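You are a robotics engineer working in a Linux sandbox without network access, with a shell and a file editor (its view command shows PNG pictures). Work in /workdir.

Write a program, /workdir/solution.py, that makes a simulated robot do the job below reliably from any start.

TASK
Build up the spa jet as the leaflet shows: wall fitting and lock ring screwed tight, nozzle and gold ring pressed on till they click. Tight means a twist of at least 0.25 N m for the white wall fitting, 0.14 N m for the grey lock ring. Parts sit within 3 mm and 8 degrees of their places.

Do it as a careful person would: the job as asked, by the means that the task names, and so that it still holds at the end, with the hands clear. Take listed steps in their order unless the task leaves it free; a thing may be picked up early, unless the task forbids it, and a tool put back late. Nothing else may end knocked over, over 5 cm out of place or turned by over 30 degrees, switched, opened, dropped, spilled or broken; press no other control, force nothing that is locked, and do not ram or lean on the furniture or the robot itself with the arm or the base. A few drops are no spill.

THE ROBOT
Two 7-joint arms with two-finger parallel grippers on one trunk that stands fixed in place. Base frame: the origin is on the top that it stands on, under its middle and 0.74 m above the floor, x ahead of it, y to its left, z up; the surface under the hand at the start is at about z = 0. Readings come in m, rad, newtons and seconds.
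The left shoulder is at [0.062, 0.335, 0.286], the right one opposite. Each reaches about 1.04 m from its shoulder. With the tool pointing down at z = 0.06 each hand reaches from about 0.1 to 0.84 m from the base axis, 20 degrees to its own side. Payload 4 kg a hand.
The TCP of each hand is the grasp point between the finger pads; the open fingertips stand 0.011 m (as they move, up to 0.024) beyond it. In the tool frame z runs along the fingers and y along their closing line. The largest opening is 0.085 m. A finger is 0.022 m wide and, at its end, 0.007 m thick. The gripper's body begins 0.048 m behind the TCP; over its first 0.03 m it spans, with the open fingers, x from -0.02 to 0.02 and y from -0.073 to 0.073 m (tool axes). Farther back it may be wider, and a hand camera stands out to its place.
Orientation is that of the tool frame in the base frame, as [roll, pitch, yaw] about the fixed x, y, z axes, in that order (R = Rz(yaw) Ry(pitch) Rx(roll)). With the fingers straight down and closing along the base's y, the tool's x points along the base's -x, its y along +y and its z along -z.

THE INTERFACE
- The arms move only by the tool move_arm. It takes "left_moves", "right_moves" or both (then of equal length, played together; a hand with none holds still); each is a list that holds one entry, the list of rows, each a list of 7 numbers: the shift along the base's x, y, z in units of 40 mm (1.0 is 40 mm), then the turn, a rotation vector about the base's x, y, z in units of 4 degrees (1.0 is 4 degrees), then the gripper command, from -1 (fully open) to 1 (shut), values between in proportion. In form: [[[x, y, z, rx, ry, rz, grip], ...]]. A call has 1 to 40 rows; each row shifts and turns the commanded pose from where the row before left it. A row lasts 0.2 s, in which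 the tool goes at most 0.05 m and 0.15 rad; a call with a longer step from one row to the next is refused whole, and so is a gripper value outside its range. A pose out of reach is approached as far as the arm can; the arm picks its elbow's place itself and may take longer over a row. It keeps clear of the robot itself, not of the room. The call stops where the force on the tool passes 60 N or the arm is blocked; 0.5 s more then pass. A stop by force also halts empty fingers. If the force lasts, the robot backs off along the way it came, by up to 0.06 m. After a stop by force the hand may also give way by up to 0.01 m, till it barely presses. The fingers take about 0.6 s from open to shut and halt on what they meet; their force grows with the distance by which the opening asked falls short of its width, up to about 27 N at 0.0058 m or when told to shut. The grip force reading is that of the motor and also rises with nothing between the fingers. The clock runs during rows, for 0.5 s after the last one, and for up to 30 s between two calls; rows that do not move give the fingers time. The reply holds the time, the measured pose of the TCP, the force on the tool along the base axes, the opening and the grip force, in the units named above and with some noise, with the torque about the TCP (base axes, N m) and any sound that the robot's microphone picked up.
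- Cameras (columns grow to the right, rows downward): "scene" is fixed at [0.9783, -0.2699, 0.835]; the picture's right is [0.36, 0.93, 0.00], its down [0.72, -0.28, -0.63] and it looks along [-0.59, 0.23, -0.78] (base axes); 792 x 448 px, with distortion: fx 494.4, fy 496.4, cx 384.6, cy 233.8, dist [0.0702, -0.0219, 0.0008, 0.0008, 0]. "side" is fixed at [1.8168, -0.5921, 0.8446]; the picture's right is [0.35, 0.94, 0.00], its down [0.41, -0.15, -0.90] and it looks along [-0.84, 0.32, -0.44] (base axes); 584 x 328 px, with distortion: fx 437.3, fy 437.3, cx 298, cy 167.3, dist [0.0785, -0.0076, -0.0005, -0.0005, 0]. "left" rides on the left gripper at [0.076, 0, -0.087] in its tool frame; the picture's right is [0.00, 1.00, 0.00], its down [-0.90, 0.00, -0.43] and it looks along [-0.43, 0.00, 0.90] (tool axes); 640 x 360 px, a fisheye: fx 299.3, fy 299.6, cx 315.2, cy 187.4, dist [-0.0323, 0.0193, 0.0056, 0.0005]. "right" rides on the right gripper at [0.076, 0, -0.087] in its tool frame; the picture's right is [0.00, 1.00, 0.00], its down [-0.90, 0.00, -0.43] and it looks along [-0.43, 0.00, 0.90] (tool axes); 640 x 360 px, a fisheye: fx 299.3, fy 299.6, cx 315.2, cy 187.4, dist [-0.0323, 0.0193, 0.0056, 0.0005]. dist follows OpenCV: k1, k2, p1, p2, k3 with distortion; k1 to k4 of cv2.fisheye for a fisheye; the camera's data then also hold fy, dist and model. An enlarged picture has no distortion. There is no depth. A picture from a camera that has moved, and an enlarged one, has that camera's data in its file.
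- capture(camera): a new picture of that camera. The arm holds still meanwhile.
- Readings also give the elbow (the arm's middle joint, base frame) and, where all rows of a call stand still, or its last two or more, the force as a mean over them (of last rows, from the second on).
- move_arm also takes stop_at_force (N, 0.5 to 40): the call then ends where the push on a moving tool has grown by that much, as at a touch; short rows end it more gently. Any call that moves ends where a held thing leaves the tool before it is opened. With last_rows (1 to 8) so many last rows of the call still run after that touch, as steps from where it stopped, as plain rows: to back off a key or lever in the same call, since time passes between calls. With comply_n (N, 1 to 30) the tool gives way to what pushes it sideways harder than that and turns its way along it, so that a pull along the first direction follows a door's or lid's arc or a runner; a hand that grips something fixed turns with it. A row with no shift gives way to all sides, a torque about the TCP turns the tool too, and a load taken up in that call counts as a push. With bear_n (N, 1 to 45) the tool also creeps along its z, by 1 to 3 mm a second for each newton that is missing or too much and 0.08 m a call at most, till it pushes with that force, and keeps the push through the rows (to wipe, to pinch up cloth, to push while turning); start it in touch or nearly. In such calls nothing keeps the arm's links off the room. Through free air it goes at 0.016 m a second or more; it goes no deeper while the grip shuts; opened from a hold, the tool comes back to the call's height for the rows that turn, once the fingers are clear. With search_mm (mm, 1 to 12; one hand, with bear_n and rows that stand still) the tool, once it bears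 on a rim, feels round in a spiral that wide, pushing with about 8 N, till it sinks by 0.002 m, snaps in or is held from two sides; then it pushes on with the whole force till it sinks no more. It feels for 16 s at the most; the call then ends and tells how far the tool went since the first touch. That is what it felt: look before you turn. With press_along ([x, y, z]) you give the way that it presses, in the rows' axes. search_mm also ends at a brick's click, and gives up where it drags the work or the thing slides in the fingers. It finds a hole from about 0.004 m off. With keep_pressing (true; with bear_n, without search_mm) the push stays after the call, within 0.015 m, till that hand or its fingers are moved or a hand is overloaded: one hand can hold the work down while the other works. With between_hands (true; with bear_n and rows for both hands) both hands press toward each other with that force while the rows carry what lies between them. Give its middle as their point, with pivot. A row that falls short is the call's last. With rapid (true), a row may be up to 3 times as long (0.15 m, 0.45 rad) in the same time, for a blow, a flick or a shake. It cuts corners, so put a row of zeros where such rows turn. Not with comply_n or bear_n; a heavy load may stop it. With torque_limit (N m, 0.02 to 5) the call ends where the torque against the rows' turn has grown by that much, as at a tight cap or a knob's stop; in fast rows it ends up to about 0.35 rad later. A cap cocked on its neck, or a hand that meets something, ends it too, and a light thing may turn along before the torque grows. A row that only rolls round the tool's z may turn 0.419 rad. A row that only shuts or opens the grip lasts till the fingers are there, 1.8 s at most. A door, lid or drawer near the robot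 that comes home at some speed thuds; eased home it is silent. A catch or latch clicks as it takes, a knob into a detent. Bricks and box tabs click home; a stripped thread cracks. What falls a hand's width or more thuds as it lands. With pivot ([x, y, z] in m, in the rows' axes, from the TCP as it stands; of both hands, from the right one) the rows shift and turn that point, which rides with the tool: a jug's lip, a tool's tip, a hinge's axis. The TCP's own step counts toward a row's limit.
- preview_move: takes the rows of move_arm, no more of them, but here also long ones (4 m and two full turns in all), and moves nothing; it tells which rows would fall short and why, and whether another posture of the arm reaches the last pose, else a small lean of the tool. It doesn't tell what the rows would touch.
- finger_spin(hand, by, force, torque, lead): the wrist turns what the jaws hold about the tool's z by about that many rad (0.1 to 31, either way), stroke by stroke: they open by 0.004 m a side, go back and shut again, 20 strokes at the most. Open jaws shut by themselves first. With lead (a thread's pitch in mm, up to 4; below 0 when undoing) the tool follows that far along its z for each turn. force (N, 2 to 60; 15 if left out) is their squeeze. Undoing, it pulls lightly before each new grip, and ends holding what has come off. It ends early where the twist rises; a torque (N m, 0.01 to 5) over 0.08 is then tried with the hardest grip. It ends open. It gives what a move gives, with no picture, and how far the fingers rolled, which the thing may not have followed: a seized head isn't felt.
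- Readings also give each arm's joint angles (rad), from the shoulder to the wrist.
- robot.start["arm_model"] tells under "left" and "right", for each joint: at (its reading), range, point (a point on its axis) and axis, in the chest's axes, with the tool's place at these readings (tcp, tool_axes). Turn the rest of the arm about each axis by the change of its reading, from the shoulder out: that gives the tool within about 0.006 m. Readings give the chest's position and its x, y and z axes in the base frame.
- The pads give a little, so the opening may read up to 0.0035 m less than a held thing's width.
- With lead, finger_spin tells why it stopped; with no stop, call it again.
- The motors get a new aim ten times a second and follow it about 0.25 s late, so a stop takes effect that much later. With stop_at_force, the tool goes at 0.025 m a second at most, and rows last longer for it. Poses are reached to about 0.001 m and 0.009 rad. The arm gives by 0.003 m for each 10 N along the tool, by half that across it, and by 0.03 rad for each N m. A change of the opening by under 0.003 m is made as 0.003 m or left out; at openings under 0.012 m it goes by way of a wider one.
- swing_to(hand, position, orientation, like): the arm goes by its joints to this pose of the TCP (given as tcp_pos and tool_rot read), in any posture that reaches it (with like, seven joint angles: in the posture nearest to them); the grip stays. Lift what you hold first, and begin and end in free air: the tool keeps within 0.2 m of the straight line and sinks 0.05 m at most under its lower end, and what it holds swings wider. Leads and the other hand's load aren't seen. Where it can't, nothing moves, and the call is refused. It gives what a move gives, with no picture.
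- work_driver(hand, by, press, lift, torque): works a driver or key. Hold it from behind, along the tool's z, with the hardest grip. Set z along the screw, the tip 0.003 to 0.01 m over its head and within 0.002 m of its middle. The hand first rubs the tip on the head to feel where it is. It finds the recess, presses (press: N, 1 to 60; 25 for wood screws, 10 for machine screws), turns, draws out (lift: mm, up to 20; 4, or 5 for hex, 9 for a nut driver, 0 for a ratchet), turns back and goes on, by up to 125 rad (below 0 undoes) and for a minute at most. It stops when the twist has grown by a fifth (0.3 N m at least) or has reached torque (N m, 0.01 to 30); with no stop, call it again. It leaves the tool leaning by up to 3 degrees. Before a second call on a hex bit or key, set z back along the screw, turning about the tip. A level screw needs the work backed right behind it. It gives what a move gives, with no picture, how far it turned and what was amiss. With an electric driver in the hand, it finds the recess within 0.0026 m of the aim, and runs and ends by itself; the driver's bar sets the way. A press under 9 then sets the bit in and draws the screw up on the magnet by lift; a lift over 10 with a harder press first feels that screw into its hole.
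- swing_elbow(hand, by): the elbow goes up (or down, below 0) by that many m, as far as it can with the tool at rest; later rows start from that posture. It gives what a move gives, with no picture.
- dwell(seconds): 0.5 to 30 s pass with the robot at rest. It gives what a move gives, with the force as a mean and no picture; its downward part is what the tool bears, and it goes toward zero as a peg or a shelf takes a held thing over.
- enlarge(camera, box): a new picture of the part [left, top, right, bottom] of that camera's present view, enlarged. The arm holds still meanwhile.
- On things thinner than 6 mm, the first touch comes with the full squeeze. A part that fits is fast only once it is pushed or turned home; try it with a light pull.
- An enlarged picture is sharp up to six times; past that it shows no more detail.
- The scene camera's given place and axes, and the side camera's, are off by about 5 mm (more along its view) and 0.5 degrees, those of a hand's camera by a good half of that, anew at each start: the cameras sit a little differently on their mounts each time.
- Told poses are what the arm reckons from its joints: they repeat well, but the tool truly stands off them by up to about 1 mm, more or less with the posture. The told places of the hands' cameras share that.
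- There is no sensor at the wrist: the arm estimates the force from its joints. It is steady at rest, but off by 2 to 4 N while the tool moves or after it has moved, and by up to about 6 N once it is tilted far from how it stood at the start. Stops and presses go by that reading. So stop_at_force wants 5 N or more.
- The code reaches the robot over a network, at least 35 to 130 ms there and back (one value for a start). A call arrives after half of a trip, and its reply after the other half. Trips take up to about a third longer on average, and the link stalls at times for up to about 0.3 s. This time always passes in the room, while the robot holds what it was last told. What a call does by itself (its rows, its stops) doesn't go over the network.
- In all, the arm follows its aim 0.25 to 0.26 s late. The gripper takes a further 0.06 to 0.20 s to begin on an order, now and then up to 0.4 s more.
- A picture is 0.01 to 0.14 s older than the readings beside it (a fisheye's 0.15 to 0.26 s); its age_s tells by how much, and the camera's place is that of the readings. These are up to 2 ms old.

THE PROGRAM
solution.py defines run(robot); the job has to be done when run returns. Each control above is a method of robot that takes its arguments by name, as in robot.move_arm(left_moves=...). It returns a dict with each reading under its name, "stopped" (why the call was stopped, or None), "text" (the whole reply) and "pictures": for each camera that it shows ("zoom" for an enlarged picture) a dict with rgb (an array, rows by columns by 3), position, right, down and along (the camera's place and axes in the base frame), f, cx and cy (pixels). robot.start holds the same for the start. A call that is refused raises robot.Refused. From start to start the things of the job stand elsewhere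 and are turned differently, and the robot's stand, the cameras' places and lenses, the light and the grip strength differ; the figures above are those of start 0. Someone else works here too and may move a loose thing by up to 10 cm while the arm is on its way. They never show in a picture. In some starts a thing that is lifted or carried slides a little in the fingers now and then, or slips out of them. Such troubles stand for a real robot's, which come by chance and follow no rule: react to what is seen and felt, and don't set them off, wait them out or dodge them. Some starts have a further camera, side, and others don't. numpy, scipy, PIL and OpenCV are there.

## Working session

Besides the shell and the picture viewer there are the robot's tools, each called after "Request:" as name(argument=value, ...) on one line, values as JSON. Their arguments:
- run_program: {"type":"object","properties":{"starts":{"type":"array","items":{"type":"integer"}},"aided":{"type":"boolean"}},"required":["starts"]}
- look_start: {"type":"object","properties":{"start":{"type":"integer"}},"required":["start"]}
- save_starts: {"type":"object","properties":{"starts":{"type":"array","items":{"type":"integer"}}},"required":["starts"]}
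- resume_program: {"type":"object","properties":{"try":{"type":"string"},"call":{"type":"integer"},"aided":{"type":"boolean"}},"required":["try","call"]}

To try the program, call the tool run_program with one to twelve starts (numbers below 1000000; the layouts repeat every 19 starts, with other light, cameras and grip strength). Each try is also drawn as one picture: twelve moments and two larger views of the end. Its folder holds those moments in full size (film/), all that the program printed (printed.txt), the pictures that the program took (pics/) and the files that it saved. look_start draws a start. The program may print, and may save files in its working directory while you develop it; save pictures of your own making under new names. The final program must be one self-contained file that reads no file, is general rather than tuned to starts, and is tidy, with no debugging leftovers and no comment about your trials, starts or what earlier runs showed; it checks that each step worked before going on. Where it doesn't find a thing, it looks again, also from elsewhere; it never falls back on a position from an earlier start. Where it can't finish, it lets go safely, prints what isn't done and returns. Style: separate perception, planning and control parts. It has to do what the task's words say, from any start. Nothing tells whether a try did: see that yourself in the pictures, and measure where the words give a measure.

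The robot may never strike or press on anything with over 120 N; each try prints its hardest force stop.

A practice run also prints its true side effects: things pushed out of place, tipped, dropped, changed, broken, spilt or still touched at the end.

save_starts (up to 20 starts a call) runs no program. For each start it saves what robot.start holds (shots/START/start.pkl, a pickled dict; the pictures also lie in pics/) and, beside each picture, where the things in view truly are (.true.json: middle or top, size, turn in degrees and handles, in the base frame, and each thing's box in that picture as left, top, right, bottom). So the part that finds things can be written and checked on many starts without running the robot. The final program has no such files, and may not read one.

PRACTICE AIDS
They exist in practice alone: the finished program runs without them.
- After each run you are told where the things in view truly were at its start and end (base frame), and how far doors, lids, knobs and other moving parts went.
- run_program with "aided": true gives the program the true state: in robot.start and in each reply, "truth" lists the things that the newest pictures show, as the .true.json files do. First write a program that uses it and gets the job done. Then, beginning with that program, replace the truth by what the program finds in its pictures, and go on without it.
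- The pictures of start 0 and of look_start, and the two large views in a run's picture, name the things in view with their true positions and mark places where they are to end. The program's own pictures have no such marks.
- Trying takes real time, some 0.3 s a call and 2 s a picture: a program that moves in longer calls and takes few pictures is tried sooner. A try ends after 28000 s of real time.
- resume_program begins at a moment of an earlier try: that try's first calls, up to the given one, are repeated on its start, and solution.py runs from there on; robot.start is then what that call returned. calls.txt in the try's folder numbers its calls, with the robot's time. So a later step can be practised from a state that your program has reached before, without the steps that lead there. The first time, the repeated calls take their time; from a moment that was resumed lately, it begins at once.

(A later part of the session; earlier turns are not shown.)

```bash
cd /workdir && cat src/e_control.py
```

```text
# ======================================================================================
# Control
# ======================================================================================

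JAW_STEP = 0.0032
PARKING = ((0.42, 0.3, 0.78, 65), (0.52, 0.3, 0.72, 65), (0.42, 0.36, 0.7, 50), (0.55, 0.36, 0.68, 80))


class Arm:
    """Moves one arm through tool poses, takes its camera's pictures and keeps its newest readings."""

    def __init__(self, robot, hand, readings):
        self.robot, self.hand, self.readings = robot, hand, readings
        self.grip, self.mount, self.parked = -1.0, np.zeros(6), False
        self.held = self.held_quality = self.dropped = self.body_axis = None
        self.sounds = ""

    def read(self, name):
        return np.array(self.readings[f"{self.hand}_{name}"])

    @property
    def position(self):
        return self.read("tcp_pos")

    @property
    def axes(self):
        return Rotation.from_euler("xyz", self.read("tool_rot")).as_matrix()

    @property
    def pose(self):
        axes = self.axes
        yaw = math.atan2(-axes[0, 1], axes[1, 1])
        return np.array([*self.position, yaw, math.atan2(axes[:, 2] @ heading(yaw), -axes[2, 2])])

    @property
    def posture(self):
        return self.read("joint angles")

    @property
    def opening(self):
        return float(self.read("gripper_width"))

    @property
    def tip_height(self):
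        return self.position[2] + fingertip_reach(self.opening) * self.axes[2, 2]

    def call(self, control, **arguments):
        try:
            reply = getattr(self.robot, control)(**arguments)
        except self.robot.Refused as refusal:
            raise Trouble(f"{control} was refused: {refusal}") from None
        self.readings.update({key: value for key, value in reply.items() if key.startswith(HANDS)})
        self.sounds += f" {reply.get('heard', '')}"
        return reply

    def send(self, rows, **options):
        return self.call("move_arm", **{f"{self.hand}_moves": [np.array(rows, float).tolist()]}, **options)

    def still_rows(self, count):
        return count * [[0, 0, 0, 0, 0, 0, self.grip]]

    def rows_through(self, poses, speed):
        """Rows that lead from where the tool is through the poses, turning the short way, at a speed in m/s."""
        rows, position, axes, last = [], self.position, self.axes, self.pose
        for pose in poses:
            leg = np.append(pose[:3] - last[:3], wrap(pose[3:] - last[3:]))
            count = math.ceil(max(np.linalg.norm(leg[:3]) / (0.2 * speed), math.hypot(*leg[3:]) / 0.135))
            if np.abs(leg).max() < 1e-4 and rows:
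                continue
            for share in np.linspace(0, 1, max(count, 1) + 1)[1:]:
                step = last + share * leg
                step_axes = tool_axes(*step[3:])
                rotation = Rotation.from_matrix(step_axes @ axes.T).as_rotvec()
                rows.append([*((step[:3] - position) / 0.04), *(rotation / (4 * DEG)), self.grip])
                position, axes = step[:3], step_axes
            last = pose
        return rows

    def move(self, *poses, speed=0.2, settle=1, **options):
        """Goes through the poses. Tells whether it ended on a touch that was asked for."""
        self.parked = False
        for _ in range(3):
            rows = self.rows_through(poses, speed) + self.still_rows(settle)
            for first in range(0, len(rows), 40):
                stopped = self.send(rows[first:first + 40], **options)["stopped"]
                if stopped and "left the tool" in stopped:
                    self.send(self.still_rows(2))
                    self.check_hold()
                    break
                self.check_hold()
                if stopped and "stop_at_force" in options:
                    return True
                if stopped:
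                    raise Trouble(stopped)
            poses, miss = poses[-1:], np.linalg.norm(self.position - poses[-1][:3])
            if miss < 0.004 or "stop_at_force" in options:
                return False
            if miss > 0.03:
                break
        raise Trouble(f"the {self.hand} arm fell short")

    def move_exactly(self, pose, tolerance=0.3 * MM):
        for _ in range(4):
            self.move(pose, speed=0.06)
            if np.linalg.norm((self.position - pose[:3]) * [1, 1, 0.5]) < tolerance:
                break

    def feel_down(self, distance, force=5):
        """Goes slowly down till it touches, by the distance at most. Tells whether it touched."""
        return self.move(shifted(self.pose, -distance * UP), speed=0.008, settle=0, stop_at_force=force)

    def push_down(self, force):
        """Pushes on what is just under the tool with up to a force, and takes the strain off again."""
        depth = 0.008 + force * ARM_GIVE
        aim = self.position[2] - depth
        if not self.feel_down(depth, force):
            self.send([[0, 0, (self.position[2] - aim) / 0.04, 0, 0, 0, self.grip]])

    def rise_to(self, height, speed=0.08):
        """Goes straight up till the fingertips are at a height."""
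        if height > self.tip_height:
            self.move(shifted(self.pose, (height - self.tip_height) * UP), speed=speed, settle=2)

    def set_opening(self, opening):
        self.grip = float(np.clip(1 - 2 * opening / FULL_OPENING, -1, 1))
        self.held = None
        self.send(self.still_rows(1))

    def ease_jaws(self, first, last):
        """Goes from one opening to another in small steps, so that the pads don't flick a light part away."""
        for opening in np.linspace(first, last, int(abs(last - first) / JAW_STEP) + 1)[1:]:
            self.set_opening(opening)

    def release(self, opening):
        """Takes the squeeze off bit by bit, and opens the jaws."""
        if self.grip == 1 and self.opening > 0.003:
            self.ease_jaws(self.opening - 0.0076, min(opening, self.opening + 0.0054))
        self.set_opening(opening)

    def check_hold(self):
        if self.held is not None and self.opening < 0.003:
            self.dropped, self.held = self.in_base(self.held), None
            raise Trouble(f"the {self.dropped.name} slipped out of the fingers")

    def in_tool(self, thing):
        return thing.moved(self.axes.T, -self.axes.T @ self.position)

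    def in_base(self, thing):
        return thing.moved(self.axes, self.position)

    @property
    def jaws(self):
        return Jaws(self.position, self.axes, self.opening)

    def enlarged(self, point, radius):
        """An enlarged picture of what lies within the radius of a point."""
        camera = dict(self.robot.start["pictures"][self.hand])
        right, down, along = (self.axes @ CAMERA_AXES).T
        camera.update(position=self.position + self.axes @ CAMERA_IN_TOOL, right=right, down=down, along=along)
        view = View(camera, self.mount)
        half = max(45.0, radius * view.pixels_per_metre(point))
        centre = np.clip(view.project(point), 30, view.size - 30)
        box = [*np.maximum(centre - half, 0), *np.minimum(centre + half, view.size)]
        return self.call("enlarge", camera=self.hand, box=[int(edge) for edge in box])["pictures"]["zoom"]

    def gauge(self, point, radius, others=()):
        return Gauge(View(self.enlarged(point, radius), self.mount), self.jaws, others)


class Bench:
    """Both arms at the table. One works at a time, and the other waits high up on its own side."""

    def __init__(self, robot):
        readings = dict(robot.start)
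        self.robot, self.scene = robot, Scene()
        self.planner = Planner(robot.start, self.scene)
        self.arms = [Arm(robot, hand, readings) for hand in HANDS]

    def other(self, arm):
        return self.arms[1 - self.arms.index(arm)]

    @property
    def calibrated(self):
        return [arm for arm in self.arms if arm.body_axis is not None]

    def balls_of(self, arm):
        return self.planner.robot_balls(arm.hand, arm.posture, arm.opening)

    def view(self, picture, arm=None):
        """A picture with its kinds of surface told apart."""
        robot = np.vstack([MAST_BALLS, *map(self.balls_of, self.arms)])
        return View(picture, arm.mount).classify(robot, arm.jaws) if arm else View(picture).classify(robot)

    def capture(self, arm=None):
        camera = arm.hand if arm else "scene"
        return self.view(self.robot.capture(camera=camera)["pictures"][camera], arm)

    def route(self, arm, goals, ignore=(), penalties=0.0, opening=None, alone=False):
        balls = hand_balls(arm.opening if opening is None else opening)
        if arm.held is not None:
            balls = np.vstack([balls, arm.held.balls])
        other = self.other(arm)
        in_the_way = self.planner.chains[other.hand].column_balls() if alone else self.balls_of(other)
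        return self.planner.best_route(arm.hand, arm.posture, arm.pose, goals, balls, in_the_way, ignore, penalties)

    def follow(self, arm, route):
        """Goes as far as the goal's first pose, and gives all the goal's poses."""
        legs = zip(route.poses[:4], route.poses[1:5])
        poses = [pose for start, end in legs for pose in ([(start + end) / 2, end] if abs(end[3] - start[3]) > 3 else [end])]
        arm.move(*poses, speed=0.2 if arm.held is None else 0.15, settle=2)
        return route.poses[4:]

    def park(self, arm):
        """Takes an arm out of the way, and leaves it in a plain posture."""
        if arm.parked:
            return
        side = 1 if arm.hand == "left" else -1
        poses = np.array([[x, side * y, z, side * yaw * DEG, (lean if yaw < 90 else -lean) * DEG]
                          for x, y, z, lean in PARKING for yaw in (0, 25, -25, 130, 155, 180, 205)])
        route = self.route(arm, poses[:, None])
        if route is not None:
            self.follow(arm, route)
        unwound = (route is None or winding(arm.posture) > 0) and self.unwind(arm, poses)
        if route is None and not unwound:
            raise OutOfReach(f"the {arm.hand} arm can't get out of the way")
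        arm.parked = True

    def unwind(self, arm, poses):
        """Swings an arm into a plain posture at one of the poses. Tells whether it got there.

        The steps are short, so that the robot has no reason to pick a way of its own.
        """
        steps = self.planner.unwinding(arm.hand, arm.posture, poses, self.balls_of(self.other(arm)))
        if steps is None:
            return False
        for posture, position, axes in zip(steps, *self.planner.chains[arm.hand].forward(steps)[:2]):
            reply = arm.call("swing_to", hand=arm.hand, position=position.tolist(), like=posture.tolist(),
                             orientation=Rotation.from_matrix(axes).as_euler("xyz").tolist())
            if reply["stopped"] or np.abs(arm.posture - posture).max() > 0.5:
                raise Trouble(f"the {arm.hand} arm has not swung as planned")
        return True

    def go(self, arms, goals, opening=None, **options):
        """Takes the best placed of the arms to one of the goals. Gives that arm, the goal's poses and its number."""
        if len(arms) > 1:
            routes = {arm: self.route(arm, goals, opening=opening, alone=not self.other(arm).parked, **options) for arm in arms}
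            arms = sorted((arm for arm in arms if routes[arm]), key=lambda arm: routes[arm].cost + 0.3 * arm.parked)
        for arm in arms:
            self.park(self.other(arm))
            route = self.route(arm, goals, opening=opening, **options)
            if route is not None:
                if arm.held is None and opening is not None and abs(opening - arm.opening) > 0.002:
                    arm.set_opening(opening)
                return arm, self.follow(arm, route), route.choice
        raise OutOfReach("there is no safe route")
```

```bash
cd /workdir && sed -n 1,270p src/f_job.py
```

```text
# ======================================================================================
# The job
# ======================================================================================

GOOD_FIT, FAIR_FIT, POOR_FIT = 0.68, 0.6, 0.5


class Finder:
    """Finds the things on the table and measures where the loose parts lie."""

    def __init__(self, bench):
        self.bench, self.scene = bench, bench.scene
        self.surveys, self.leads = 0, {}

    def read_start_pictures(self):
        pictures = self.bench.robot.start["pictures"]
        views = [self.bench.view(pictures[arm.hand], arm) for arm in self.bench.arms] + [self.bench.view(pictures["scene"])]
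        self.find_surroundings(views)

    def find_surroundings(self, views):
        scene = self.scene
        scene.table = find_table(views)
        if scene.table is None:
            raise Trouble("the table is not to be seen")
        leaflet = find_leaflet(views, scene.table)
        if leaflet is not None:
            scene.leaflet, scene.wall = leaflet, wall_behind(leaflet, scene.table)

    def overview(self):
        """Pictures of the whole table from both hands; each time from other places."""
        views, variant = [], self.surveys % 3
        self.surveys += 1
        for arm in sorted(self.bench.arms, key=lambda arm: arm.parked):
            side = 1 if arm.hand == "left" else -1
            for ahead, lean in ((0.24, -20), (0.48, 5)):
                offsets = lattice([0, 0.04, -0.04], [0, -0.06, -0.14], [0, 0.3, -0.3])
                goals = [[pose_at([ahead + x + 0.07 * variant, side * (0.14 + y - 0.1 * (variant == 1)), 0.48],
                                  side * (yaw + 0.4 * variant), lean * DEG, CAMERA_IN_TOOL)] for x, y, yaw in offsets]
                try:
                    self.bench.go([arm], goals, FULL_OPENING, penalties=np.abs(offsets) @ [6, 5, 1])
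                    views.append(self.bench.capture(arm))
                except OutOfReach:
                    pass
        return views + [self.bench.capture()] if variant or len(views) < 4 else views

    def survey(self):
        """Finds the fixtures and all the parts."""
        scene, views = self.scene, self.overview()
        self.find_surroundings(views)
        if scene.leaflet is not None:
            hide_leaflet(views, scene.leaflet)
        starts = in_the_open(scene, 0.008)
        scene.body, scene.block = find_body(views, starts), find_block(views, starts)
        if scene.body is None:
            raise Trouble("the jet body is not to be seen")
        self.note_parts(views, PARTS)

    def note_parts(self, views, names):
        for name in names:
            self.scene.things.pop(name, None)
        for name in sorted(names, key=("seat", "nozzle", "gold", "gasket", "fitting", "lock", "eyeball").index):
            self.leads[name] = sight(views, self.scene, name, on_table(self.scene.table, 0.004))
            if self.leads[name]:
                note_sighting(views, self.scene, name, self.leads[name].pop(0))

    def calibrate(self, arm):
        """Learns the hand camera's mount, and where this arm has the body's axis, from all round the flange."""
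        side, sightings = (1 if arm.hand == "left" else -1), []
        for yaw, distance in ((20, 0.075), (110, 0.04), (200, 0.075), (280, 0.04)):
            flange = np.array([*self.scene.body[:2], FLANGE_HEIGHT])
            goals = [[pose_at(flange, side * (yaw + offset) * DEG, 0, [0, 0, distance])] for offset in (0, -20, 20, -40, 40)]
            try:
                self.bench.go([arm], goals, FULL_OPENING, penalties=np.array([0, 0.5, 0.5, 1, 1]))
            except OutOfReach:
                continue
            picture = arm.enlarged(flange, 0.046)
            guesses = [Thing("body", flange + (offset * MM - FLANGE_HEIGHT) * UP) for offset in range(-12, 13, 2)]
            body, quality = Gauge(View(picture), arm.jaws).measure(guesses, 0.018, lambda _: freedoms(shifts=(5, 5, 5)), 8)
            if quality > 0.65:
                sightings.append((picture, body.at(FLANGE_HEIGHT)))
        if len(sightings) < 2:
            raise Trouble(f"the {arm.hand} hand can't measure the jet body")
        arm.mount, axis = fit_mount(sightings)
        arm.body_axis, self.scene.body[:2] = np.append(axis, 0.0), axis

    def get_bearings(self):
        """Surveys the table and calibrates the hands. An arm that fails at this twice is left out of the work."""
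        self.survey()
        for arm in 2 * sorted(self.bench.arms, key=lambda arm: arm.parked):
            if arm.body_axis is None:
                with contextlib.suppress(Trouble):
                    self.calibrate(arm)
        if not self.bench.calibrated:
            raise Trouble("the jet body is not where it seemed to be")

    def hover(self, place, distance, earlier_yaws):
        """Takes a hand over a place. It looks from a new side, and not across the body."""
        leans, yaws = lattice(LEANS, YAWS[::2]).T
        goals = [[pose_at([*place[:2], 0.025], yaw, lean, [0, 0, distance])] for lean, yaw in zip(leans, yaws)]
        cameras = np.array([goal[0][:3] + tool_axes(*goal[0][3:]) @ CAMERA_IN_TOOL for goal in goals])
        sight_lines = np.linspace([[*place[:2], 0.015]] * len(goals), cameras, 12)
        blocked = self.scene.room_to_body(np.insert(sight_lines, 3, 0.015, axis=2)).min(0)
        penalties = 4 * np.abs(leans) + 100 * np.maximum(-blocked, 0) + sum(np.cos(yaws - yaw) for yaw in earlier_yaws)
        return self.bench.go(self.bench.calibrated, goals, FULL_OPENING, penalties=penalties)[0]

    def measure(self, arm, name, place):
        """Measures a part at a place that the hand is over. Gives the part or None."""
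        point, radius = np.array([*place[:2], 0.015]), SHAPES[name].radius
        gauge = arm.gauge(point, radius + 0.03)
        levels = self.scene.levels_near(place, radius + 0.02)
        fits = [gauge.measure(resting_guesses(name, place, level), 0.014, resting_freedoms) for level in levels]
        thing, quality = max(fits, key=lambda fit: fit[1])
        if quality < 0.8:
            other = gauge.measure(askew_guesses(name, point, gauge.view.eye), 0.018, askew_freedoms, finalists=10)
            if other[1] > quality + 0.12 and self.scene.props_up(other[0]):
                thing, quality = other
        return thing if quality > GOOD_FIT else None

    def inspect(self, name, place):
        """Looks closely at a place, and follows the part if it shows nearby. Gives the part or None."""
        distance, yaws = 0.075, []
        for _ in range(5):
            arm = self.hover(place, distance, yaws)
            view = self.bench.capture(arm)
            follow_moved_parts(view, self.scene, name)
            seen = sight([view], self.scene, name, around(place, 0.13))
            seen = [spot for spot in seen if np.linalg.norm(spot[:2] - place[:2]) < 0.02] + seen
            shift = np.linalg.norm(seen[0][:2] - place[:2]) if seen else 0.0
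            if seen:
                place = seen[0]
                note_sighting([view], self.scene, name, place)
            if distance > 0.1 and not seen:
                break
            if distance > 0.1 or shift > 0.025:
                distance = 0.075
                continue
            thing = self.measure(arm, name, place)
            if thing is not None or len(yaws) == 2:
                return thing
            distance, yaws = 0.075 if seen else 0.18, yaws + [arm.pose[3]]
        return None

    def locate(self, name):
        """Measures where a loose part lies. If it isn't where it was, the table is searched again."""
        for search in range(4):
            if search:
                fitted = [thing.name for thing in self.scene.stack]
                self.note_parts(self.overview(), [part for part in PARTS if part not in fitted])
            known = [self.scene.things[name].middle] if name in self.scene.things else []
            for place in known + self.leads.pop(name, []):
                try:
                    thing = self.inspect(name, place)
                except OutOfReach:
                    continue
                if thing is not None:
                    self.scene.things[name] = thing
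                    return thing
        raise Lost(f"the {name} is not to be found")


class Handler:
    """Picks up the parts, first bringing them upright and within easy reach if need be."""

    def __init__(self, bench, finder):
        self.bench, self.finder, self.scene = bench, finder, bench.scene

    def fetch(self, name):
        """Gives an arm that holds the part upright, from straight above."""
        for _ in range(5):
            arm, grasp = self.pick(self.finder.locate(name))
            if grasp.next_tilt is None:
                return arm
            self.set_down(arm, grasp.next_tilt)
        raise Trouble(f"the {name} won't stand upright within reach")

    def reach_for(self, thing):
        """Takes a hand over a part, for the most useful grasp in reach. Gives the arm, its pose and the grasp."""
        ignore = [thing.name] + [name for name, (_, box) in self.scene.supports.items() if thing.bottom > box[2] - 0.003]
        for grasps in useful_grasps(thing), fetching_grasps(thing), endwise_grasps(thing):
            if grasps:
                with contextlib.suppress(OutOfReach):
                    arm, poses, choice = self.bench.go(
                        self.bench.calibrated, [approach(grasp, thing) for grasp in grasps], grasps[0].opening,
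                        ignore=ignore, penalties=np.array([grasp.penalty for grasp in grasps]))
                    return arm, poses[0], grasps[choice]
        raise OutOfReach(f"the fingers can't get at the {thing.name}")

    def confirm(self, arm, thing):
        """Measures a part again just before it is gripped."""
        gauge = arm.gauge(thing.middle, thing.spread + 0.012)
        seen, quality = gauge.measure([thing], 0.005, resting_freedoms)
        seen, quality = max((seen, quality), gauge.settle(thing, resting_freedoms(thing)), key=lambda fit: fit[1])
        if quality < FAIR_FIT or np.linalg.norm(seen.middle - thing.middle) > 0.005:
            raise Trouble(f"the {thing.name} has been moved")
        return seen

    def pick(self, thing):
        """Lifts a part. Gives the arm and the grasp."""
        arm, above, grasp = self.reach_for(thing)
        seen = self.confirm(arm, thing)
        try:
            self.grip(arm, seen, shifted(grasp.pose, (seen.middle - thing.middle) * [1, 1, 0]), grasp.width)
        except Trouble:
            arm.release(grasp.opening)
            arm.move(above, speed=0.06)
            raise
        del self.scene.things[thing.name]
        arm.move(shifted(arm.pose, 0.012 * UP), shifted(above, 0.004 * UP), speed=0.06)
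        return arm, grasp

    def grip(self, arm, thing, pose, width):
        """Comes down round a part, closes the jaws and measures how it sits in them."""
        name = thing.name
        if arm.move(shifted(pose, 0.003 * UP), speed=0.025, settle=0, stop_at_force=8):
            raise Trouble(f"the fingers met something beside the {name}")
        if name == "gasket":
            arm.move_exactly(shifted(pose, 0.003 * UP), 0.6 * MM)
            if arm.feel_down(0.004):
                arm.move(shifted(arm.pose, 0.3 * MM * UP))
        else:
            arm.move_exactly(pose, 0.5 * MM)
        thing = self.confirm(arm, thing)
        arm.set_opening(0.0)
        arm.send(arm.still_rows(1))
        if abs(arm.opening - width) > (0.006 if name == "nozzle" else 0.004):
            raise Trouble(f"the jaws did not close on the {name} as expected")
        if name != "gasket":
            held = arm.in_tool(thing)
            between_pads = held.middle if abs(held.axis[1]) > 0.7 else held.at(HOLDS[name][1])
            thing = thing.shifted(-between_pads[1] * arm.axes[:, 1])
        gauge = arm.gauge(thing.middle, thing.spread + 0.012)
        seen, quality = gauge.measure([thing], 0.002, lambda _: held_freedoms(name, arm.axes, 1.5, 0.3, 2))
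        if quality < POOR_FIT:
            raise Trouble(f"the {name} does not sit well in the fingers")
        arm.held, arm.held_quality = arm.in_tool(seen), quality

    def measure_held(self, arm, gauge):
        """Measures again how a part sits in the fingers, as it may have slid or tipped in them."""
        thing, axes = arm.in_base(arm.held), arm.axes
        seen, quality = gauge.choose([thing], held_freedoms(thing.name, axes, 0.7, 0.3, 2))
        pads = arm.position + 0.8 * fingertip_reach(arm.opening) * axes[:, 2]
        changes = lattice([0, -6, 6, -14, 14, -24, 24], [0, 2, 4, 6, 9, 12])
        guesses = [thing.turned(tip * DEG * axes[:, 1], pads).shifted(-drop * MM * UP) for tip, drop in changes]
        if quality < 0.9 * arm.held_quality:
            seen, quality = gauge.choose(guesses, held_freedoms(thing.name, axes, 0.7, 1.2, 4), np.abs(changes) @ [0.002, 0.01])
        if quality < 0.75 * arm.held_quality:
            other = gauge.measure(guesses, 0.006, lambda _: held_freedoms(thing.name, axes, 3, 2, 5), finalists=6)
            seen, quality = other if other[1] > quality + 0.05 else (seen, quality)
        if quality < POOR_FIT:
            return None
        arm.held, arm.held_quality = arm.in_tool(seen), quality
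        return seen

    def set_down(self, arm, tilt):
        """Sets the held part down on a free spot, with the given tilt."""
        choices, penalties = set_down_choices(self.bench.planner, arm.held, tilt)
        goals = [[shifted(set_down_pose(arm.held, *choice, tilt), height * UP) for height in (0.03, 0.005)] for choice in choices]
        choice = choices[self.bench.go([arm], goals, penalties=penalties)[2]]
        thing = arm.in_base(arm.held)
        if self.measure_held(arm, arm.gauge(thing.middle, thing.spread + 0.015)):
            pose = set_down_pose(arm.held, *choice, tilt)
            if room_above_table(hand_balls(arm.opening), pose[None])[0] > -0.003:
                arm.move(shifted(pose, 0.01 * UP), speed=0.06)
        self.let_go_below(arm)

    def let_go_below(self, arm):
        """Lowers the held part till it touches, opens the jaws and draws back."""
        arm.feel_down(arm.in_base(arm.held).bottom + 0.009)
```

```bash
cd /workdir && sed -n 270,510p src/f_job.py
```

```text
        arm.feel_down(arm.in_base(arm.held).bottom + 0.009)
        thing = self.scene.things[arm.held.name] = arm.in_base(arm.held)
        arm.release(max(opening_for(thing.name), arm.opening + 0.01))
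        clear = backed_off(arm.pose, 0.012)
        arm.move(clear, shifted(clear, (thing.top - thing.bottom + 0.005) * UP), speed=0.08)

    def free_hand(self, arm):
        """Puts down what a hand still holds after a failed step, and notes where a part has slipped out."""
        if arm.held is not None:
            with contextlib.suppress(Trouble):
                arm.move(arm.pose, settle=3)
                self.set_down(arm, arm.in_base(arm.held).resting_tilt)
        if arm.held is not None:
            with contextlib.suppress(Trouble):
                self.let_go_below(arm)
        if arm.dropped is not None:
            thing, arm.dropped = arm.dropped, None
            if np.linalg.norm(thing.middle[:2] - self.scene.body[:2]) > 0.07:
                self.scene.things[thing.name] = resting(thing.name, thing.middle)


# For each part: the height of its foot when it is home, the height below which it has gone in,
# and the part on the body that shows best past it while it is held over the body.
SEATS = {"nozzle": (0.055, 0.0635, "body"), "gasket": (0.084, 0.0895, "body"), "fitting": (0.0737, 0.0855, "body"),
         "seat": (0.095, 0.104, "fitting"), "eyeball": (0.101, 0.1045, "seat"), "lock": (0.0972, 0.1072, "seat"),
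         "gold": (0.1151, 0.123, "lock")}
TWISTS = {"fitting": 0.34, "lock": 0.2}
THREAD_PITCH = 3.0
# The parts that snap in, and the opening at which the fingertips stand on their tops.
SNAP_FITS = {"nozzle": 0.0, "gold": 0.036}
CENTRING_HEIGHTS = {"nozzle": 0.088, "gasket": 0.082, "eyeball": 0.1355}
TRIES = 8


class Builder:
    """Puts the parts on the body one after the other, and checks each."""

    def __init__(self, robot):
        self.bench = Bench(robot)
        self.scene, self.finder = self.bench.scene, Finder(self.bench)
        self.handler = Handler(self.bench, self.finder)

    def stack_at(self, axis):
        return [thing.shifted(axis) for thing in self.scene.stack]

    def align(self, arm):
        """Measures the held part and the body in one picture, so that the arm's own errors cancel."""
        thing, stack = arm.in_base(arm.held), self.stack_at(arm.body_axis)
        gauge = arm.gauge((thing.middle + arm.body_axis + 0.09 * UP) / 2, 0.05)
        thing = self.handler.measure_held(arm, gauge)
        if thing is None or abs(upright_lean(arm.held)) > 15 * DEG:
            raise Trouble(f"the {arm.held.name} has slid too far in the fingers")
        mark = stack.pop([part.name for part in stack].index(SEATS[thing.name][2]))
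        gauge.others = stack + [thing]
        shifts = np.vstack([np.zeros(3), lattice([-1, 1], [-1, 1], [-1.5, 1.5])])
        seen, quality = gauge.choose([mark.shifted(shift * MM) for shift in shifts], freedoms(shifts=(0.7, 0.7, 0.7)),
                                     0.03 * shifts.any(axis=1))
        if quality > FAIR_FIT:
            arm.body_axis = arm.body_axis + seen.foot - mark.foot

    def insert(self, arm):
        """Brings the held part onto the body till it has gone in and touches. Gives the part as it then stands."""
        name, top = arm.held.name, self.scene.stack_top
        home, entered, _ = SEATS[name]

        def foot_at(height, yaw):
            return pose_at(arm.body_axis + height * UP, yaw, upright_lean(arm.held), arm.held.foot)

        def foot_height():
            return arm.in_base(arm.held).foot[2] - arm.body_axis[2]

        self.bench.go([arm], [[foot_at(top + gap, yaw) for gap in (0.018, 0.011)] for yaw in YAWS])
        yaw = arm.pose[3]
        for _ in range(3):
            self.align(arm)
            arm.move_exactly(foot_at(top + 0.004, yaw), 0.5 * MM)
            if top > entered + 0.01 and not arm.move(foot_at(entered + 0.006, yaw), speed=0.025, settle=0, stop_at_force=6):
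                arm.move_exactly(foot_at(entered + 0.005, yaw))
            arm.feel_down(foot_height() - home + 0.002, 8 if name in SNAP_FITS else 6)
            if foot_height() < entered:
                return Thing(name, arm.body_axis + max(foot_height(), home) * UP)
            arm.move(foot_at(top + 0.018, yaw), speed=0.06, settle=2)
        raise Trouble(f"the {name} won't go in")

    def centre(self, arm, thing):
        """Closes the jaws on a part that sits askew on the body: the way that it is off, then across. They stay closed."""
        name, clear = thing.name, max(self.scene.stack_top, thing.top) + 0.012
        off = thing.at(HOLDS[name][2]) - arm.body_axis
        thing = Thing(name, np.append(arm.body_axis[:2], thing.foot[2]))
        width = 2 * thing.shape.radius if name == "gasket" else HOLDS[name][0]
        tips = arm.body_axis + CENTRING_HEIGHTS[name] * UP if name in CENTRING_HEIGHTS else thing.at(HOLDS[name][2])
        opening, closing_line = min(FULL_OPENING, width + 0.024), math.atan2(off[1], off[0])
        for _ in range(2):
            arm.release(opening)
            arm.rise_to(clear)
            self.bench.go([arm], [[tips_at(arm.body_axis + clear * UP, yaw, opening)] for yaw in YAWS],
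                          penalties=6 * np.abs(np.cos(YAWS - closing_line)))
            pose = tips_at(tips, arm.pose[3], width)
            if not arm.move(pose, speed=0.025, stop_at_force=6):
                arm.move_exactly(pose)
                arm.ease_jaws(opening, width)
                if name != "gasket":
                    arm.set_opening(0.0)
            closing_line = arm.pose[3]
        return thing

    def let_go(self, arm, thing):
        """Opens the jaws round a part on the body and rises clear of it."""
        arm.release(max(arm.opening, HOLDS[thing.name][0]) + (0.004 if thing.name == "nozzle" else 0.012))
        arm.rise_to(max(self.scene.stack_top, thing.top) + 0.012)

    def has_clicked(self):
        return any(sound in arm.sounds for arm in self.bench.arms for sound in ("snap", "click"))

    def push(self, arm, forces):
        for force in forces:
            if not self.has_clicked():
                arm.push_down(force)

    def press(self, arm, thing):
        """Presses a part home till it clicks: with the fingertips on its top, but the slim nozzle first in the jaws."""
        if thing.name == "nozzle":
            self.push(arm, (24, 32))
        if not self.has_clicked():
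            self.let_go(arm, thing)
            opening = SNAP_FITS[thing.name]
            arm.set_opening(opening)
            arm.move_exactly(tips_at(thing.at(thing.shape.height + 0.003), arm.pose[3], opening), 0.5 * MM)
            self.push(arm, (32, 40))
            arm.rise_to(thing.top + 0.003)
        if not self.has_clicked():
            raise Trouble(f"the {thing.name} has not clicked")

    def screw(self, arm, thing, back_first):
        """Turns a part on its thread till it is tight. One that may have bound is first turned back."""
        name, (width, _, tip_height) = thing.name, HOLDS[thing.name]
        arm.release(width + 0.012)
        arm.move_exactly(tips_at(thing.at(tip_height), arm.pose[3], width))
        home = arm.position[2] + arm.body_axis[2] + SEATS[name][0] - thing.foot[2]
        if back_first:
            arm.call("finger_spin", hand=arm.hand, by=-8.0, force=30, lead=-THREAD_PITCH)
        for _ in range(5):
            by = np.clip((arm.position[2] - home + 0.004) / (THREAD_PITCH * MM) * 2 * math.pi, 1, 30)
            reply = arm.call("finger_spin", hand=arm.hand, by=float(by), force=15, torque=TWISTS[name], lead=THREAD_PITCH)
            if "rose to the torque" in (reply["stopped"] or ""):
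                return
        raise Trouble(f"the {name} has not come tight")

    def look_on_body(self, name, arms):
        """Measures a part that is on the body. Gives the arm that looked, and the part or None."""
        home, top = SEATS[name][0], self.scene.stack_top
        crown = np.array([*self.scene.body[:2], max(top, home + SHAPES[name].height)])
        arm = self.bench.go(arms, [[pose_at(crown, yaw, 0, [0, 0, 0.055])] for yaw in YAWS], FULL_OPENING)[0]
        thing = Thing(name, arm.body_axis + home * UP)
        gauge = arm.gauge(thing.middle, 0.045, [part for part in self.stack_at(arm.body_axis) if part.name != name])
        rises = np.arange(0, 13, 2)
        guesses = [thing.shifted(rise * MM * UP) for rise in rises]
        seen, quality = gauge.choose(guesses, freedoms(shifts=(0.4, 0.4, 1.5), turns=(2, 2, 0)), 0.005 * rises)
        if quality < 0.8:
            tips = [angle * DEG * heading(direction) for angle in (8, 18) for direction in YAWS[::3]]
            guesses += [guess.turned(tip, guess.middle) for guess in guesses[::2] for tip in tips]
            other = gauge.measure(guesses, 0.008, lambda _: freedoms(shifts=(2, 2, 2), turns=(5, 5, 0)), finalists=8)
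            seen, quality = other if other[1] > max(quality + 0.1, 0.78) else (seen, quality)
        return arm, seen if quality > GOOD_FIT and seen.middle[2] > thing.middle[2] - 0.004 else None

    def is_home(self, arm, thing):
        miss = thing.middle - Thing(thing.name, arm.body_axis + SEATS[thing.name][0] * UP).middle
        return math.hypot(*miss[:2]) < 0.0025 and miss[2] < 0.0028 and thing.tilt < min(6 * DEG, 0.0015 / thing.shape.radius)

    def add(self, name):
        """One try at a part. It goes on from the body if an earlier try has left the part there."""
        arm, left_there = (None, None) if name in self.scene.things else self.look_on_body(name, self.bench.calibrated)
        arm = arm if left_there else self.handler.fetch(name)
        thing = self.centre(arm, left_there) if left_there else self.insert(arm)
        try:
            if name in SNAP_FITS:
                self.press(arm, thing)
            if name in TWISTS:
                self.screw(arm, thing, back_first=left_there and not self.is_home(arm, left_there))
        finally:
            self.let_go(arm, thing)
        if name not in SNAP_FITS:
            arm, thing = self.look_on_body(name, [arm])
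            if thing is None or not self.is_home(arm, thing):
                raise Trouble(f"the {name} does not sit in its place")
        self.scene.stack.append(Thing(name, SEATS[name][0] * UP))

    def persist(self, step, *arguments):
        """Tries a step till it works, each time with empty hands and with arms that have their range."""
        trouble = None
        for _ in range(TRIES):
            try:
                for arm in self.bench.arms:
                    if winding(arm.posture) > 0 or isinstance(trouble, OutOfReach):
                        with contextlib.suppress(OutOfReach):
                            self.bench.park(arm)
                return step(*arguments)
            except Lost:
                raise
            except Trouble as setback:
                trouble = setback
                print(f"Setback: {trouble}")
                for arm in self.bench.arms:
                    self.handler.free_hand(arm)
        raise trouble

    def straighten_eyeball(self):
        """The eyeball swivels in its seat, so the later parts may have tipped it."""
        arm, eyeball = self.look_on_body("eyeball", self.bench.calibrated)
        if eyeball is not None and eyeball.tilt > 5.5 * DEG:
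            self.let_go(arm, self.centre(arm, eyeball))
            raise Trouble("the eyeball stood askew")

    def build(self):
        self.finder.read_start_pictures()
        self.persist(self.finder.get_bearings)
        for name in PARTS:
            for arm in self.bench.arms:
                arm.sounds = ""
            self.persist(self.add, name)
        self.persist(self.straighten_eyeball)

    def finish(self):
        """Takes the hands clear and tells how far the job is done."""
        for arm in self.bench.arms:
            try:
                self.bench.park(arm)
            except Trouble as trouble:
                print(trouble)
        missing = PARTS[len(self.scene.stack) - 1:]
        print("Not done: " + ", ".join(missing) if missing else "The spa jet is built up.")


def run(robot):
    builder = Builder(robot)
    try:
        builder.build()
    except Trouble as trouble:
        print(f"Giving up: {trouble}")
    builder.finish()
```

```bash
cd /workdir && cat src/c_perception.py | sed -n 1,300p
```

```text
# ======================================================================================
# Perception
# ======================================================================================

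# Each kind of surface as the logarithm of red/green, blue/green and green, less the green table's.
PALETTE = [(TABLE, 0, 0, 0), (TABLE, 0, 0, -0.5), (RED, 0.82, -0.05, -0.7), (BLUE, -0.18, 0.45, -0.3),
           (GOLD, 0.24, -0.27, 0), (GOLD, 0.12, -0.36, -0.3), (WOOD, 0.33, -0.15, 0), (WOOD, 0.38, -0.17, -0.5),
           (WHITE, 0.17, 0.09, 0.2), (WHITE, 0.18, 0.08, -0.1), (GREY, 0.14, 0.145, -0.05), (GREY, 0.14, 0.13, -0.45),
           (BLACK, 0.15, 0.1, -0.95)]


class View:
    """A picture and its camera. The mount corrects the camera's told place: a shift and a turn in its own axes."""

    def __init__(self, picture, mount=np.zeros(6)):
        told = np.column_stack([picture[key] for key in ("right", "down", "along")])
        self.eye, self.axes = np.array(picture["position"]) + told @ mount[:3], told @ turn(mount[3:])
        self.rgb = picture["rgb"]
        self.size = np.array(self.rgb.shape[1::-1])
        self.focal = np.array([picture["f"], picture.get("fy", picture["f"])])
        self.centre = np.array([picture["cx"], picture["cy"]])
        self.fisheye = picture.get("model") == "fisheye"
        self.dist = picture.get("dist", np.zeros(4))
        self.kinds = None

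    def project(self, points):
        local = (points - self.eye) @ self.axes
        across = np.maximum(np.hypot(local[..., 0], local[..., 1]), 1e-9)
        angle = np.arctan2(across, local[..., 2])
        plain = angle if self.fisheye else np.tan(np.minimum(angle, 1.0))
        terms = self.dist[:4] if self.fisheye else self.dist[:2]
        radius = plain * np.polyval([*terms[::-1], 1], np.minimum(plain, 1.15) ** 2)
        radius = np.where(angle < (1.5 if self.fisheye else 1.0), radius, 10.0)
        return self.centre + self.focal * local[..., :2] * (radius / across)[..., None]

    def shows(self, pixels, border=0):
        return ((pixels >= border) & (pixels <= self.size - 1 - border)).all(-1)

    def pixels_per_metre(self, points):
        return self.focal[0] / np.linalg.norm(points - self.eye, axis=-1)

    def classify(self, robot_balls, jaws=None):
        """Tells the kind of surface at each pixel. What the robot covers counts as hidden."""
        light = np.log(cv2.GaussianBlur(self.rgb.astype(np.float32), (0, 0), 0.7) + 6)
        tints = np.dstack([light[..., 0] - light[..., 1], light[..., 2] - light[..., 1], 0.12 * light[..., 1]])
        green = (tints[..., 0] + tints[..., 1] < -0.18) & (light[..., 1] > 3.6)
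        tints -= np.median(tints[green], axis=0) if green.mean() > 0.01 else np.float32([-0.17, -0.14, 0.6])
        palette = np.float32(PALETTE)[:, 1:] * np.float32([1, 1, 0.12])
        nearest = (2 * tints @ palette.T - (palette ** 2).sum(1)).argmax(2)
        self.kinds = np.uint8([entry[0] for entry in PALETTE])[nearest]
        darker = cv2.morphologyEx(light.max(2), cv2.MORPH_BLACKHAT, np.ones((9, 9), np.uint8))
        self.kinds[(darker > 0.28) & ~np.isin(self.kinds, (RED, BLUE))] = BLACK
        self.kinds[self.rgb.max(2) < 8] = HIDDEN
        for finger in jaws.fingers() if jaws else ():
            self.hide(finger)
        for ball in robot_balls:
            distance = np.linalg.norm(ball[:3] - self.eye)
            if distance > 1.5 * ball[3]:
                self.hide(ball[:3] + ring(1.1 * ball[3], 0, 12) @ Thing("", ball[:3], unit(ball[:3] - self.eye)).axes.T)
        return self

    def copy(self):
        other = copy.copy(self)
        other.kinds = self.kinds.copy()
        return other

    def hide(self, points):
        pixels = self.project(points)
        pixels = pixels[np.abs(pixels).max(1) < 2500]
        if len(pixels) > 2:
            hull = cv2.convexHull(np.round(pixels).astype(np.int32))
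            cv2.fillConvexPoly(self.kinds, hull, HIDDEN)
            cv2.polylines(self.kinds, [hull], True, HIDDEN, 3)

    def kind_at(self, points):
        pixels = self.project(points)
        columns, rows = np.moveaxis(np.clip(np.round(pixels).astype(int), 0, self.size - 1), -1, 0)
        return np.where(self.shows(pixels), self.kinds[rows, columns], HIDDEN)


# ---- Finding things by their colours -------------------------------------------------

def placed(points, places):
    """Points of a thing's own frame as they stand at each of the places (x, y, yaw)."""
    x, y, yaw = np.atleast_2d(places).T[:, :, None]
    return np.stack(np.broadcast_arrays(x + points[:, 0] * np.cos(yaw) - points[:, 1] * np.sin(yaw),
                                        y + points[:, 0] * np.sin(yaw) + points[:, 1] * np.cos(yaw), points[:, 2]), -1)


def share_showing(views, points, kinds, unseen=0.0):
    """The share of the points (last axis) at which the views show one of the kinds; sharper views count more."""
    wanted = np.isin(np.arange(HIDDEN + 1), kinds)
    hits, weights = 0.0, 0.0
    for view in views:
        shown, weight = view.kind_at(points), view.pixels_per_metre(points[..., 0, :]) ** 2
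        hits = hits + weight * wanted[shown].mean(-1)
        weights = weights + weight * (shown != HIDDEN).mean(-1)
    return (hits + 1e4 * unseen) / (weights + 1e4)


def agreement(views, places, pattern):
    """How well a pattern, a list of (points, kinds expected there), shows at each of the places."""
    scores = np.ones(len(places))
    for index, (points, kinds) in enumerate(pattern):
        alive = scores > 0.12
        scores[~alive] = 0
        scores[alive] *= share_showing(views, placed(points, places[alive]), kinds, unseen=0.6 * bool(index))
    return scores


def polish(views, place, pattern, step, yaw_step):
    """The middle of the best places around a place, and their score."""
    offsets = np.arange(-4, 5)
    places = place + lattice(step * offsets, step * offsets, yaw_step * offsets if yaw_step else [0])
    scores = agreement(views, places, pattern)
    return places[scores >= 0.96 * scores.max()].mean(0), scores.max()


def all_but(*kinds):
    return [kind for kind in range(HIDDEN) if kind not in kinds]


def sides_of(half_length, half_width, height):
    """Points along the long sides of a box, and points along its ends."""
    along, across = np.linspace(-0.8, 0.8, 5), np.linspace(-0.6, 0.6, 3)
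    return (lattice(along * half_length, [-half_width, half_width], [height]),
            lattice([-half_length, half_length], across * half_width, [height]))


def box_pattern(half_length, half_width, height, margin, inside):
    return ([(points, inside) for points in sides_of(half_length - margin, half_width - margin, height)]
            + [(points, all_but(WOOD)) for points in sides_of(half_length + margin, half_width + margin, height / 2)])


def leaflet_face(across, heights):
    """Points in the plane of the leaflet's front face; the leaflet's own x points to its back."""
    points = lattice([0], across, heights)
    points[:, 0] = -0.096 + 0.57 * points[:, 2]
    return points


def leaflet_pattern(margin):
    along, heights = np.linspace(-0.19, 0.19, 8), [0.02, 0.05, 0.08, 0.11]
    paper = (WHITE, GREY)
    return [(leaflet_face(along, [margin]), paper), (lattice([-0.096 - margin], along, [0]), [TABLE]),
            (leaflet_face([margin - 0.21, 0.21 - margin], heights), paper),
            (leaflet_face([-margin - 0.21, 0.21 + margin], heights), [TABLE]),
            (leaflet_face(along[::2], [0.06, 0.14, 0.22]), all_but(TABLE))]


def find_table(views):
    """The table's extent, as its lowest and highest x and y."""
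    steps = np.arange(-200, 320) * 0.005
    points = lattice(steps, steps, [0])[:, None]
    green = np.uint8(share_showing(views, points, [TABLE]) > 0.5).reshape(len(steps), -1)
    green = cv2.morphologyEx(green, cv2.MORPH_OPEN, np.ones((5, 5), np.uint8))
    _, patches, stats, _ = cv2.connectedComponentsWithStats(cv2.dilate(green, np.ones((25, 25), np.uint8)))
    if len(stats) < 2:
        return None
    green[patches != 1 + stats[1:, cv2.CC_STAT_AREA].argmax()] = 0
    return np.array([steps[np.flatnonzero(green.sum(axis) >= 12)[[0, -1]]] for axis in (1, 0)]).T


def on_table(table, step, border=0.0):
    return lattice(*(np.arange(low + border, high - border, step) for low, high in table.T), [0.0])


def find_box(views, starts, yaws, patterns, step):
    """The best place for a thing of two patterns, a lenient one for the search and a close one; else None."""
    places = np.vstack([starts + [0, 0, yaw] for yaw in yaws])
    scores = agreement(views, places, patterns[0])
    if not scores.max(initial=0) > 0.12:
        return None
    place, _ = polish(views, places[scores.argmax()], patterns[0], step / 2, (yaws[1] - yaws[0]) / 3)
    closer, score = polish(views, place, patterns[1], step / 4, (yaws[1] - yaws[0]) / 6)
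    return closer if score > 0.12 else place


def find_leaflet(views, table):
    starts = on_table(table, 0.02, border=0.07)
    starts = starts[share_showing(views, placed(ring(0.03, 0.05, 4), starts), [TABLE], unseen=0.0) < 0.4]
    return find_box(views, starts, np.arange(48) * 7.5 * DEG, [leaflet_pattern(0.018), leaflet_pattern(0.006)], 0.02)


def wall_behind(leaflet, table):
    """The wall runs along the table's edge behind the leaflet."""
    direction = round(leaflet[2] / (math.pi / 2)) * math.pi / 2
    return np.array([*table[(table @ heading(direction)[:2]).argmax()], direction])


def hide_leaflet(views, leaflet):
    section = np.array([[-0.098, 0, 0], [0.098, 0, 0], [0.055, 0, 0.27]])
    corners = np.vstack([section + [0, across, 0] for across in np.linspace(-0.214, 0.214, 9)])
    outline = np.vstack([corners, (corners + np.roll(corners.reshape(-1, 3, 3), 1, 1).reshape(-1, 3)) / 2])
    for view in views:
        for first in range(0, 24, 3):
            strip = np.r_[first:first + 6, 27 + first:33 + first]
            view.hide(placed(outline[strip], leaflet)[0])


def in_the_open(scene, step):
    """Places on the table that are clear of its edges, the leaflet and the wall."""
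    places = on_table(scene.table, step, border=0.03)
    return places[scene.room_to_walls(np.insert(places, 3, 0.0, axis=1)) > 0]


def find_body(views, starts):
    starts = starts[share_showing(views, placed(ring(0.024, FLANGE_HEIGHT, 8), starts), (WHITE, GREY)) > 0.6]
    length, width, height = BOARD
    patterns = [[(ring(0.029 - margin, FLANGE_HEIGHT, 12), (WHITE, GREY)),
                 (lattice([margin - length, length - margin], [margin - width, -0.025, 0.025, width - margin], [height]),
                  (WOOD, GOLD)),
                 (lattice(np.linspace(-0.07, 0.07, 6), [margin - width, width - margin], [height]), all_but(TABLE)),
                 *[(points, all_but(WOOD)) for points in sides_of(length + margin, width + margin, height / 2)]]
                for margin in (0.008, 0.004)]
    place = find_box(views, starts, np.arange(18) * 10 * DEG, patterns, 0.008)
    if place is None:
        return None
    places = place + np.outer([0, 1], [0, 0, math.pi])
    air_pipe = lattice([-0.045, -0.038, 0.038, 0.045], AIR_PIPE_OFFSET + np.array([0, 0.005]), [0.052])
    return places[share_showing(views, placed(air_pipe, places), (WHITE, GREY)).argmax()]


def find_block(views, starts):
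    starts = starts[share_showing(views, placed(ring(0.018, 0.015, 8), starts), (WOOD, GOLD)) > 0.7]
    patterns = [box_pattern(*BLOCK, margin, (WOOD, GOLD)) for margin in (0.008, 0.004)]
    return find_box(views, starts, np.arange(18) * 10 * DEG, patterns, 0.008)


def find_rest(views, gasket):
    """The wooden rest under a gasket, or None if the gasket lies on the table."""
    starts = lattice(gasket.foot[0] + np.arange(-3, 4) * 0.004, gasket.foot[1] + np.arange(-3, 4) * 0.004, [0.0])
    patterns = [[(lattice([-0.04 + margin, -0.012, 0.012, 0.04 - margin], [margin - 0.018, 0.018 - margin], [0.008]), (WOOD, GOLD)),
                 *[(points, all_but(WOOD, GOLD)) for points in sides_of(0.04 + margin, 0.018 + margin, 0.006)]]
                for margin in (0.005, 0.002)]
    return find_box(views, starts, np.arange(18) * 10 * DEG, patterns, 0.004)


def part_pattern(name):
    shape = SHAPES[name]
    if name == "gasket":
        return [(ring(0.026, 0.011, 16), (BLACK, GREY)), (ring(0.012, 0.006, 8), all_but(BLACK, GREY)),
                (ring(0.038, 0.006, 12), all_but(BLACK, GREY))]
    height = 0.009 if name == "nozzle" else 0.6 * shape.height
    inside = np.vstack([ring(share * shape.radius, height, 8) for share in (0.5, 0.8)])
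    around = ring(math.hypot(shape.radius, shape.height / 2) + 0.008, height / 2, 16)
    alike = (WHITE, GREY, BLACK) if name in ("fitting", "lock") else shape.colours
    return [(inside, shape.colours), *2 * [(around, all_but(*alike))]]


def find_part(views, name, starts, count=3):
    """The places, best first, where the views show the colours of a part."""
    pattern, found = part_pattern(name), []
    starts = starts[share_showing(views, placed(pattern[0][0][::4], starts), pattern[0][1]) > 0.2]
    scores = agreement(views, starts, pattern)
    for points, _ in (pattern[0], pattern[-1]):
        scores *= np.max([(view.kind_at(placed(points, starts)) != HIDDEN).mean(1) for view in views], axis=0) ** 2
    while len(found) < count and scores.max(initial=0) > 0.1:
        best = starts[scores.argmax()]
        found.append(polish(views, best, pattern, 0.0015, 0)[0])
        scores[np.linalg.norm(starts - best, axis=1) < 0.02 + SHAPES[name].radius] = 0
    return found


def hide_box(views, place, box, margin):
    corners = lattice(np.linspace(-1, 1, 3) * (box[0] + margin), np.array([-1, 1]) * (box[1] + margin), [0, box[2]])
    for view in views:
        view.hide(placed(corners, place)[0])


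def hide_cylinder(views, centre, radius, height):
    for view in views:
        view.hide([*centre[:2], 0] + np.vstack([ring(radius, level, 12) for level in (0, height)]))


def hide_beyond_table(views, table):
    (left, near), (right, far) = table + [[0.02], [-0.02]]
    corners = np.array([[left, near, 0], [right, near, 0], [right, far, 0], [left, far, 0]])
    rim = np.linspace(corners, np.roll(corners, -1, 0), 60, axis=1).reshape(-1, 3)
    for view in views:
        inside = cv2.fillPoly(np.zeros_like(view.kinds), [np.round(view.project(rim)).astype(np.int32)], 1)
        view.kinds[inside == 0] = HIDDEN


def sight(views, scene, name, starts):
    """The places where the views show a part, best first.

    What is known and might look like the part is covered; places on the wooden supports come last.
    """
    views = [view.copy() for view in views]
    if scene.leaflet is not None:
        hide_leaflet(views, scene.leaflet)
    hide_beyond_table(views, scene.table)
    if name in ("seat", "nozzle"):
        return find_part(views, name, starts)
    for place, box in scene.pipes:
        hide_box(views, place, box, 0.003)
    hide_cylinder(views, scene.body, 0.032, scene.stack_top)
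```

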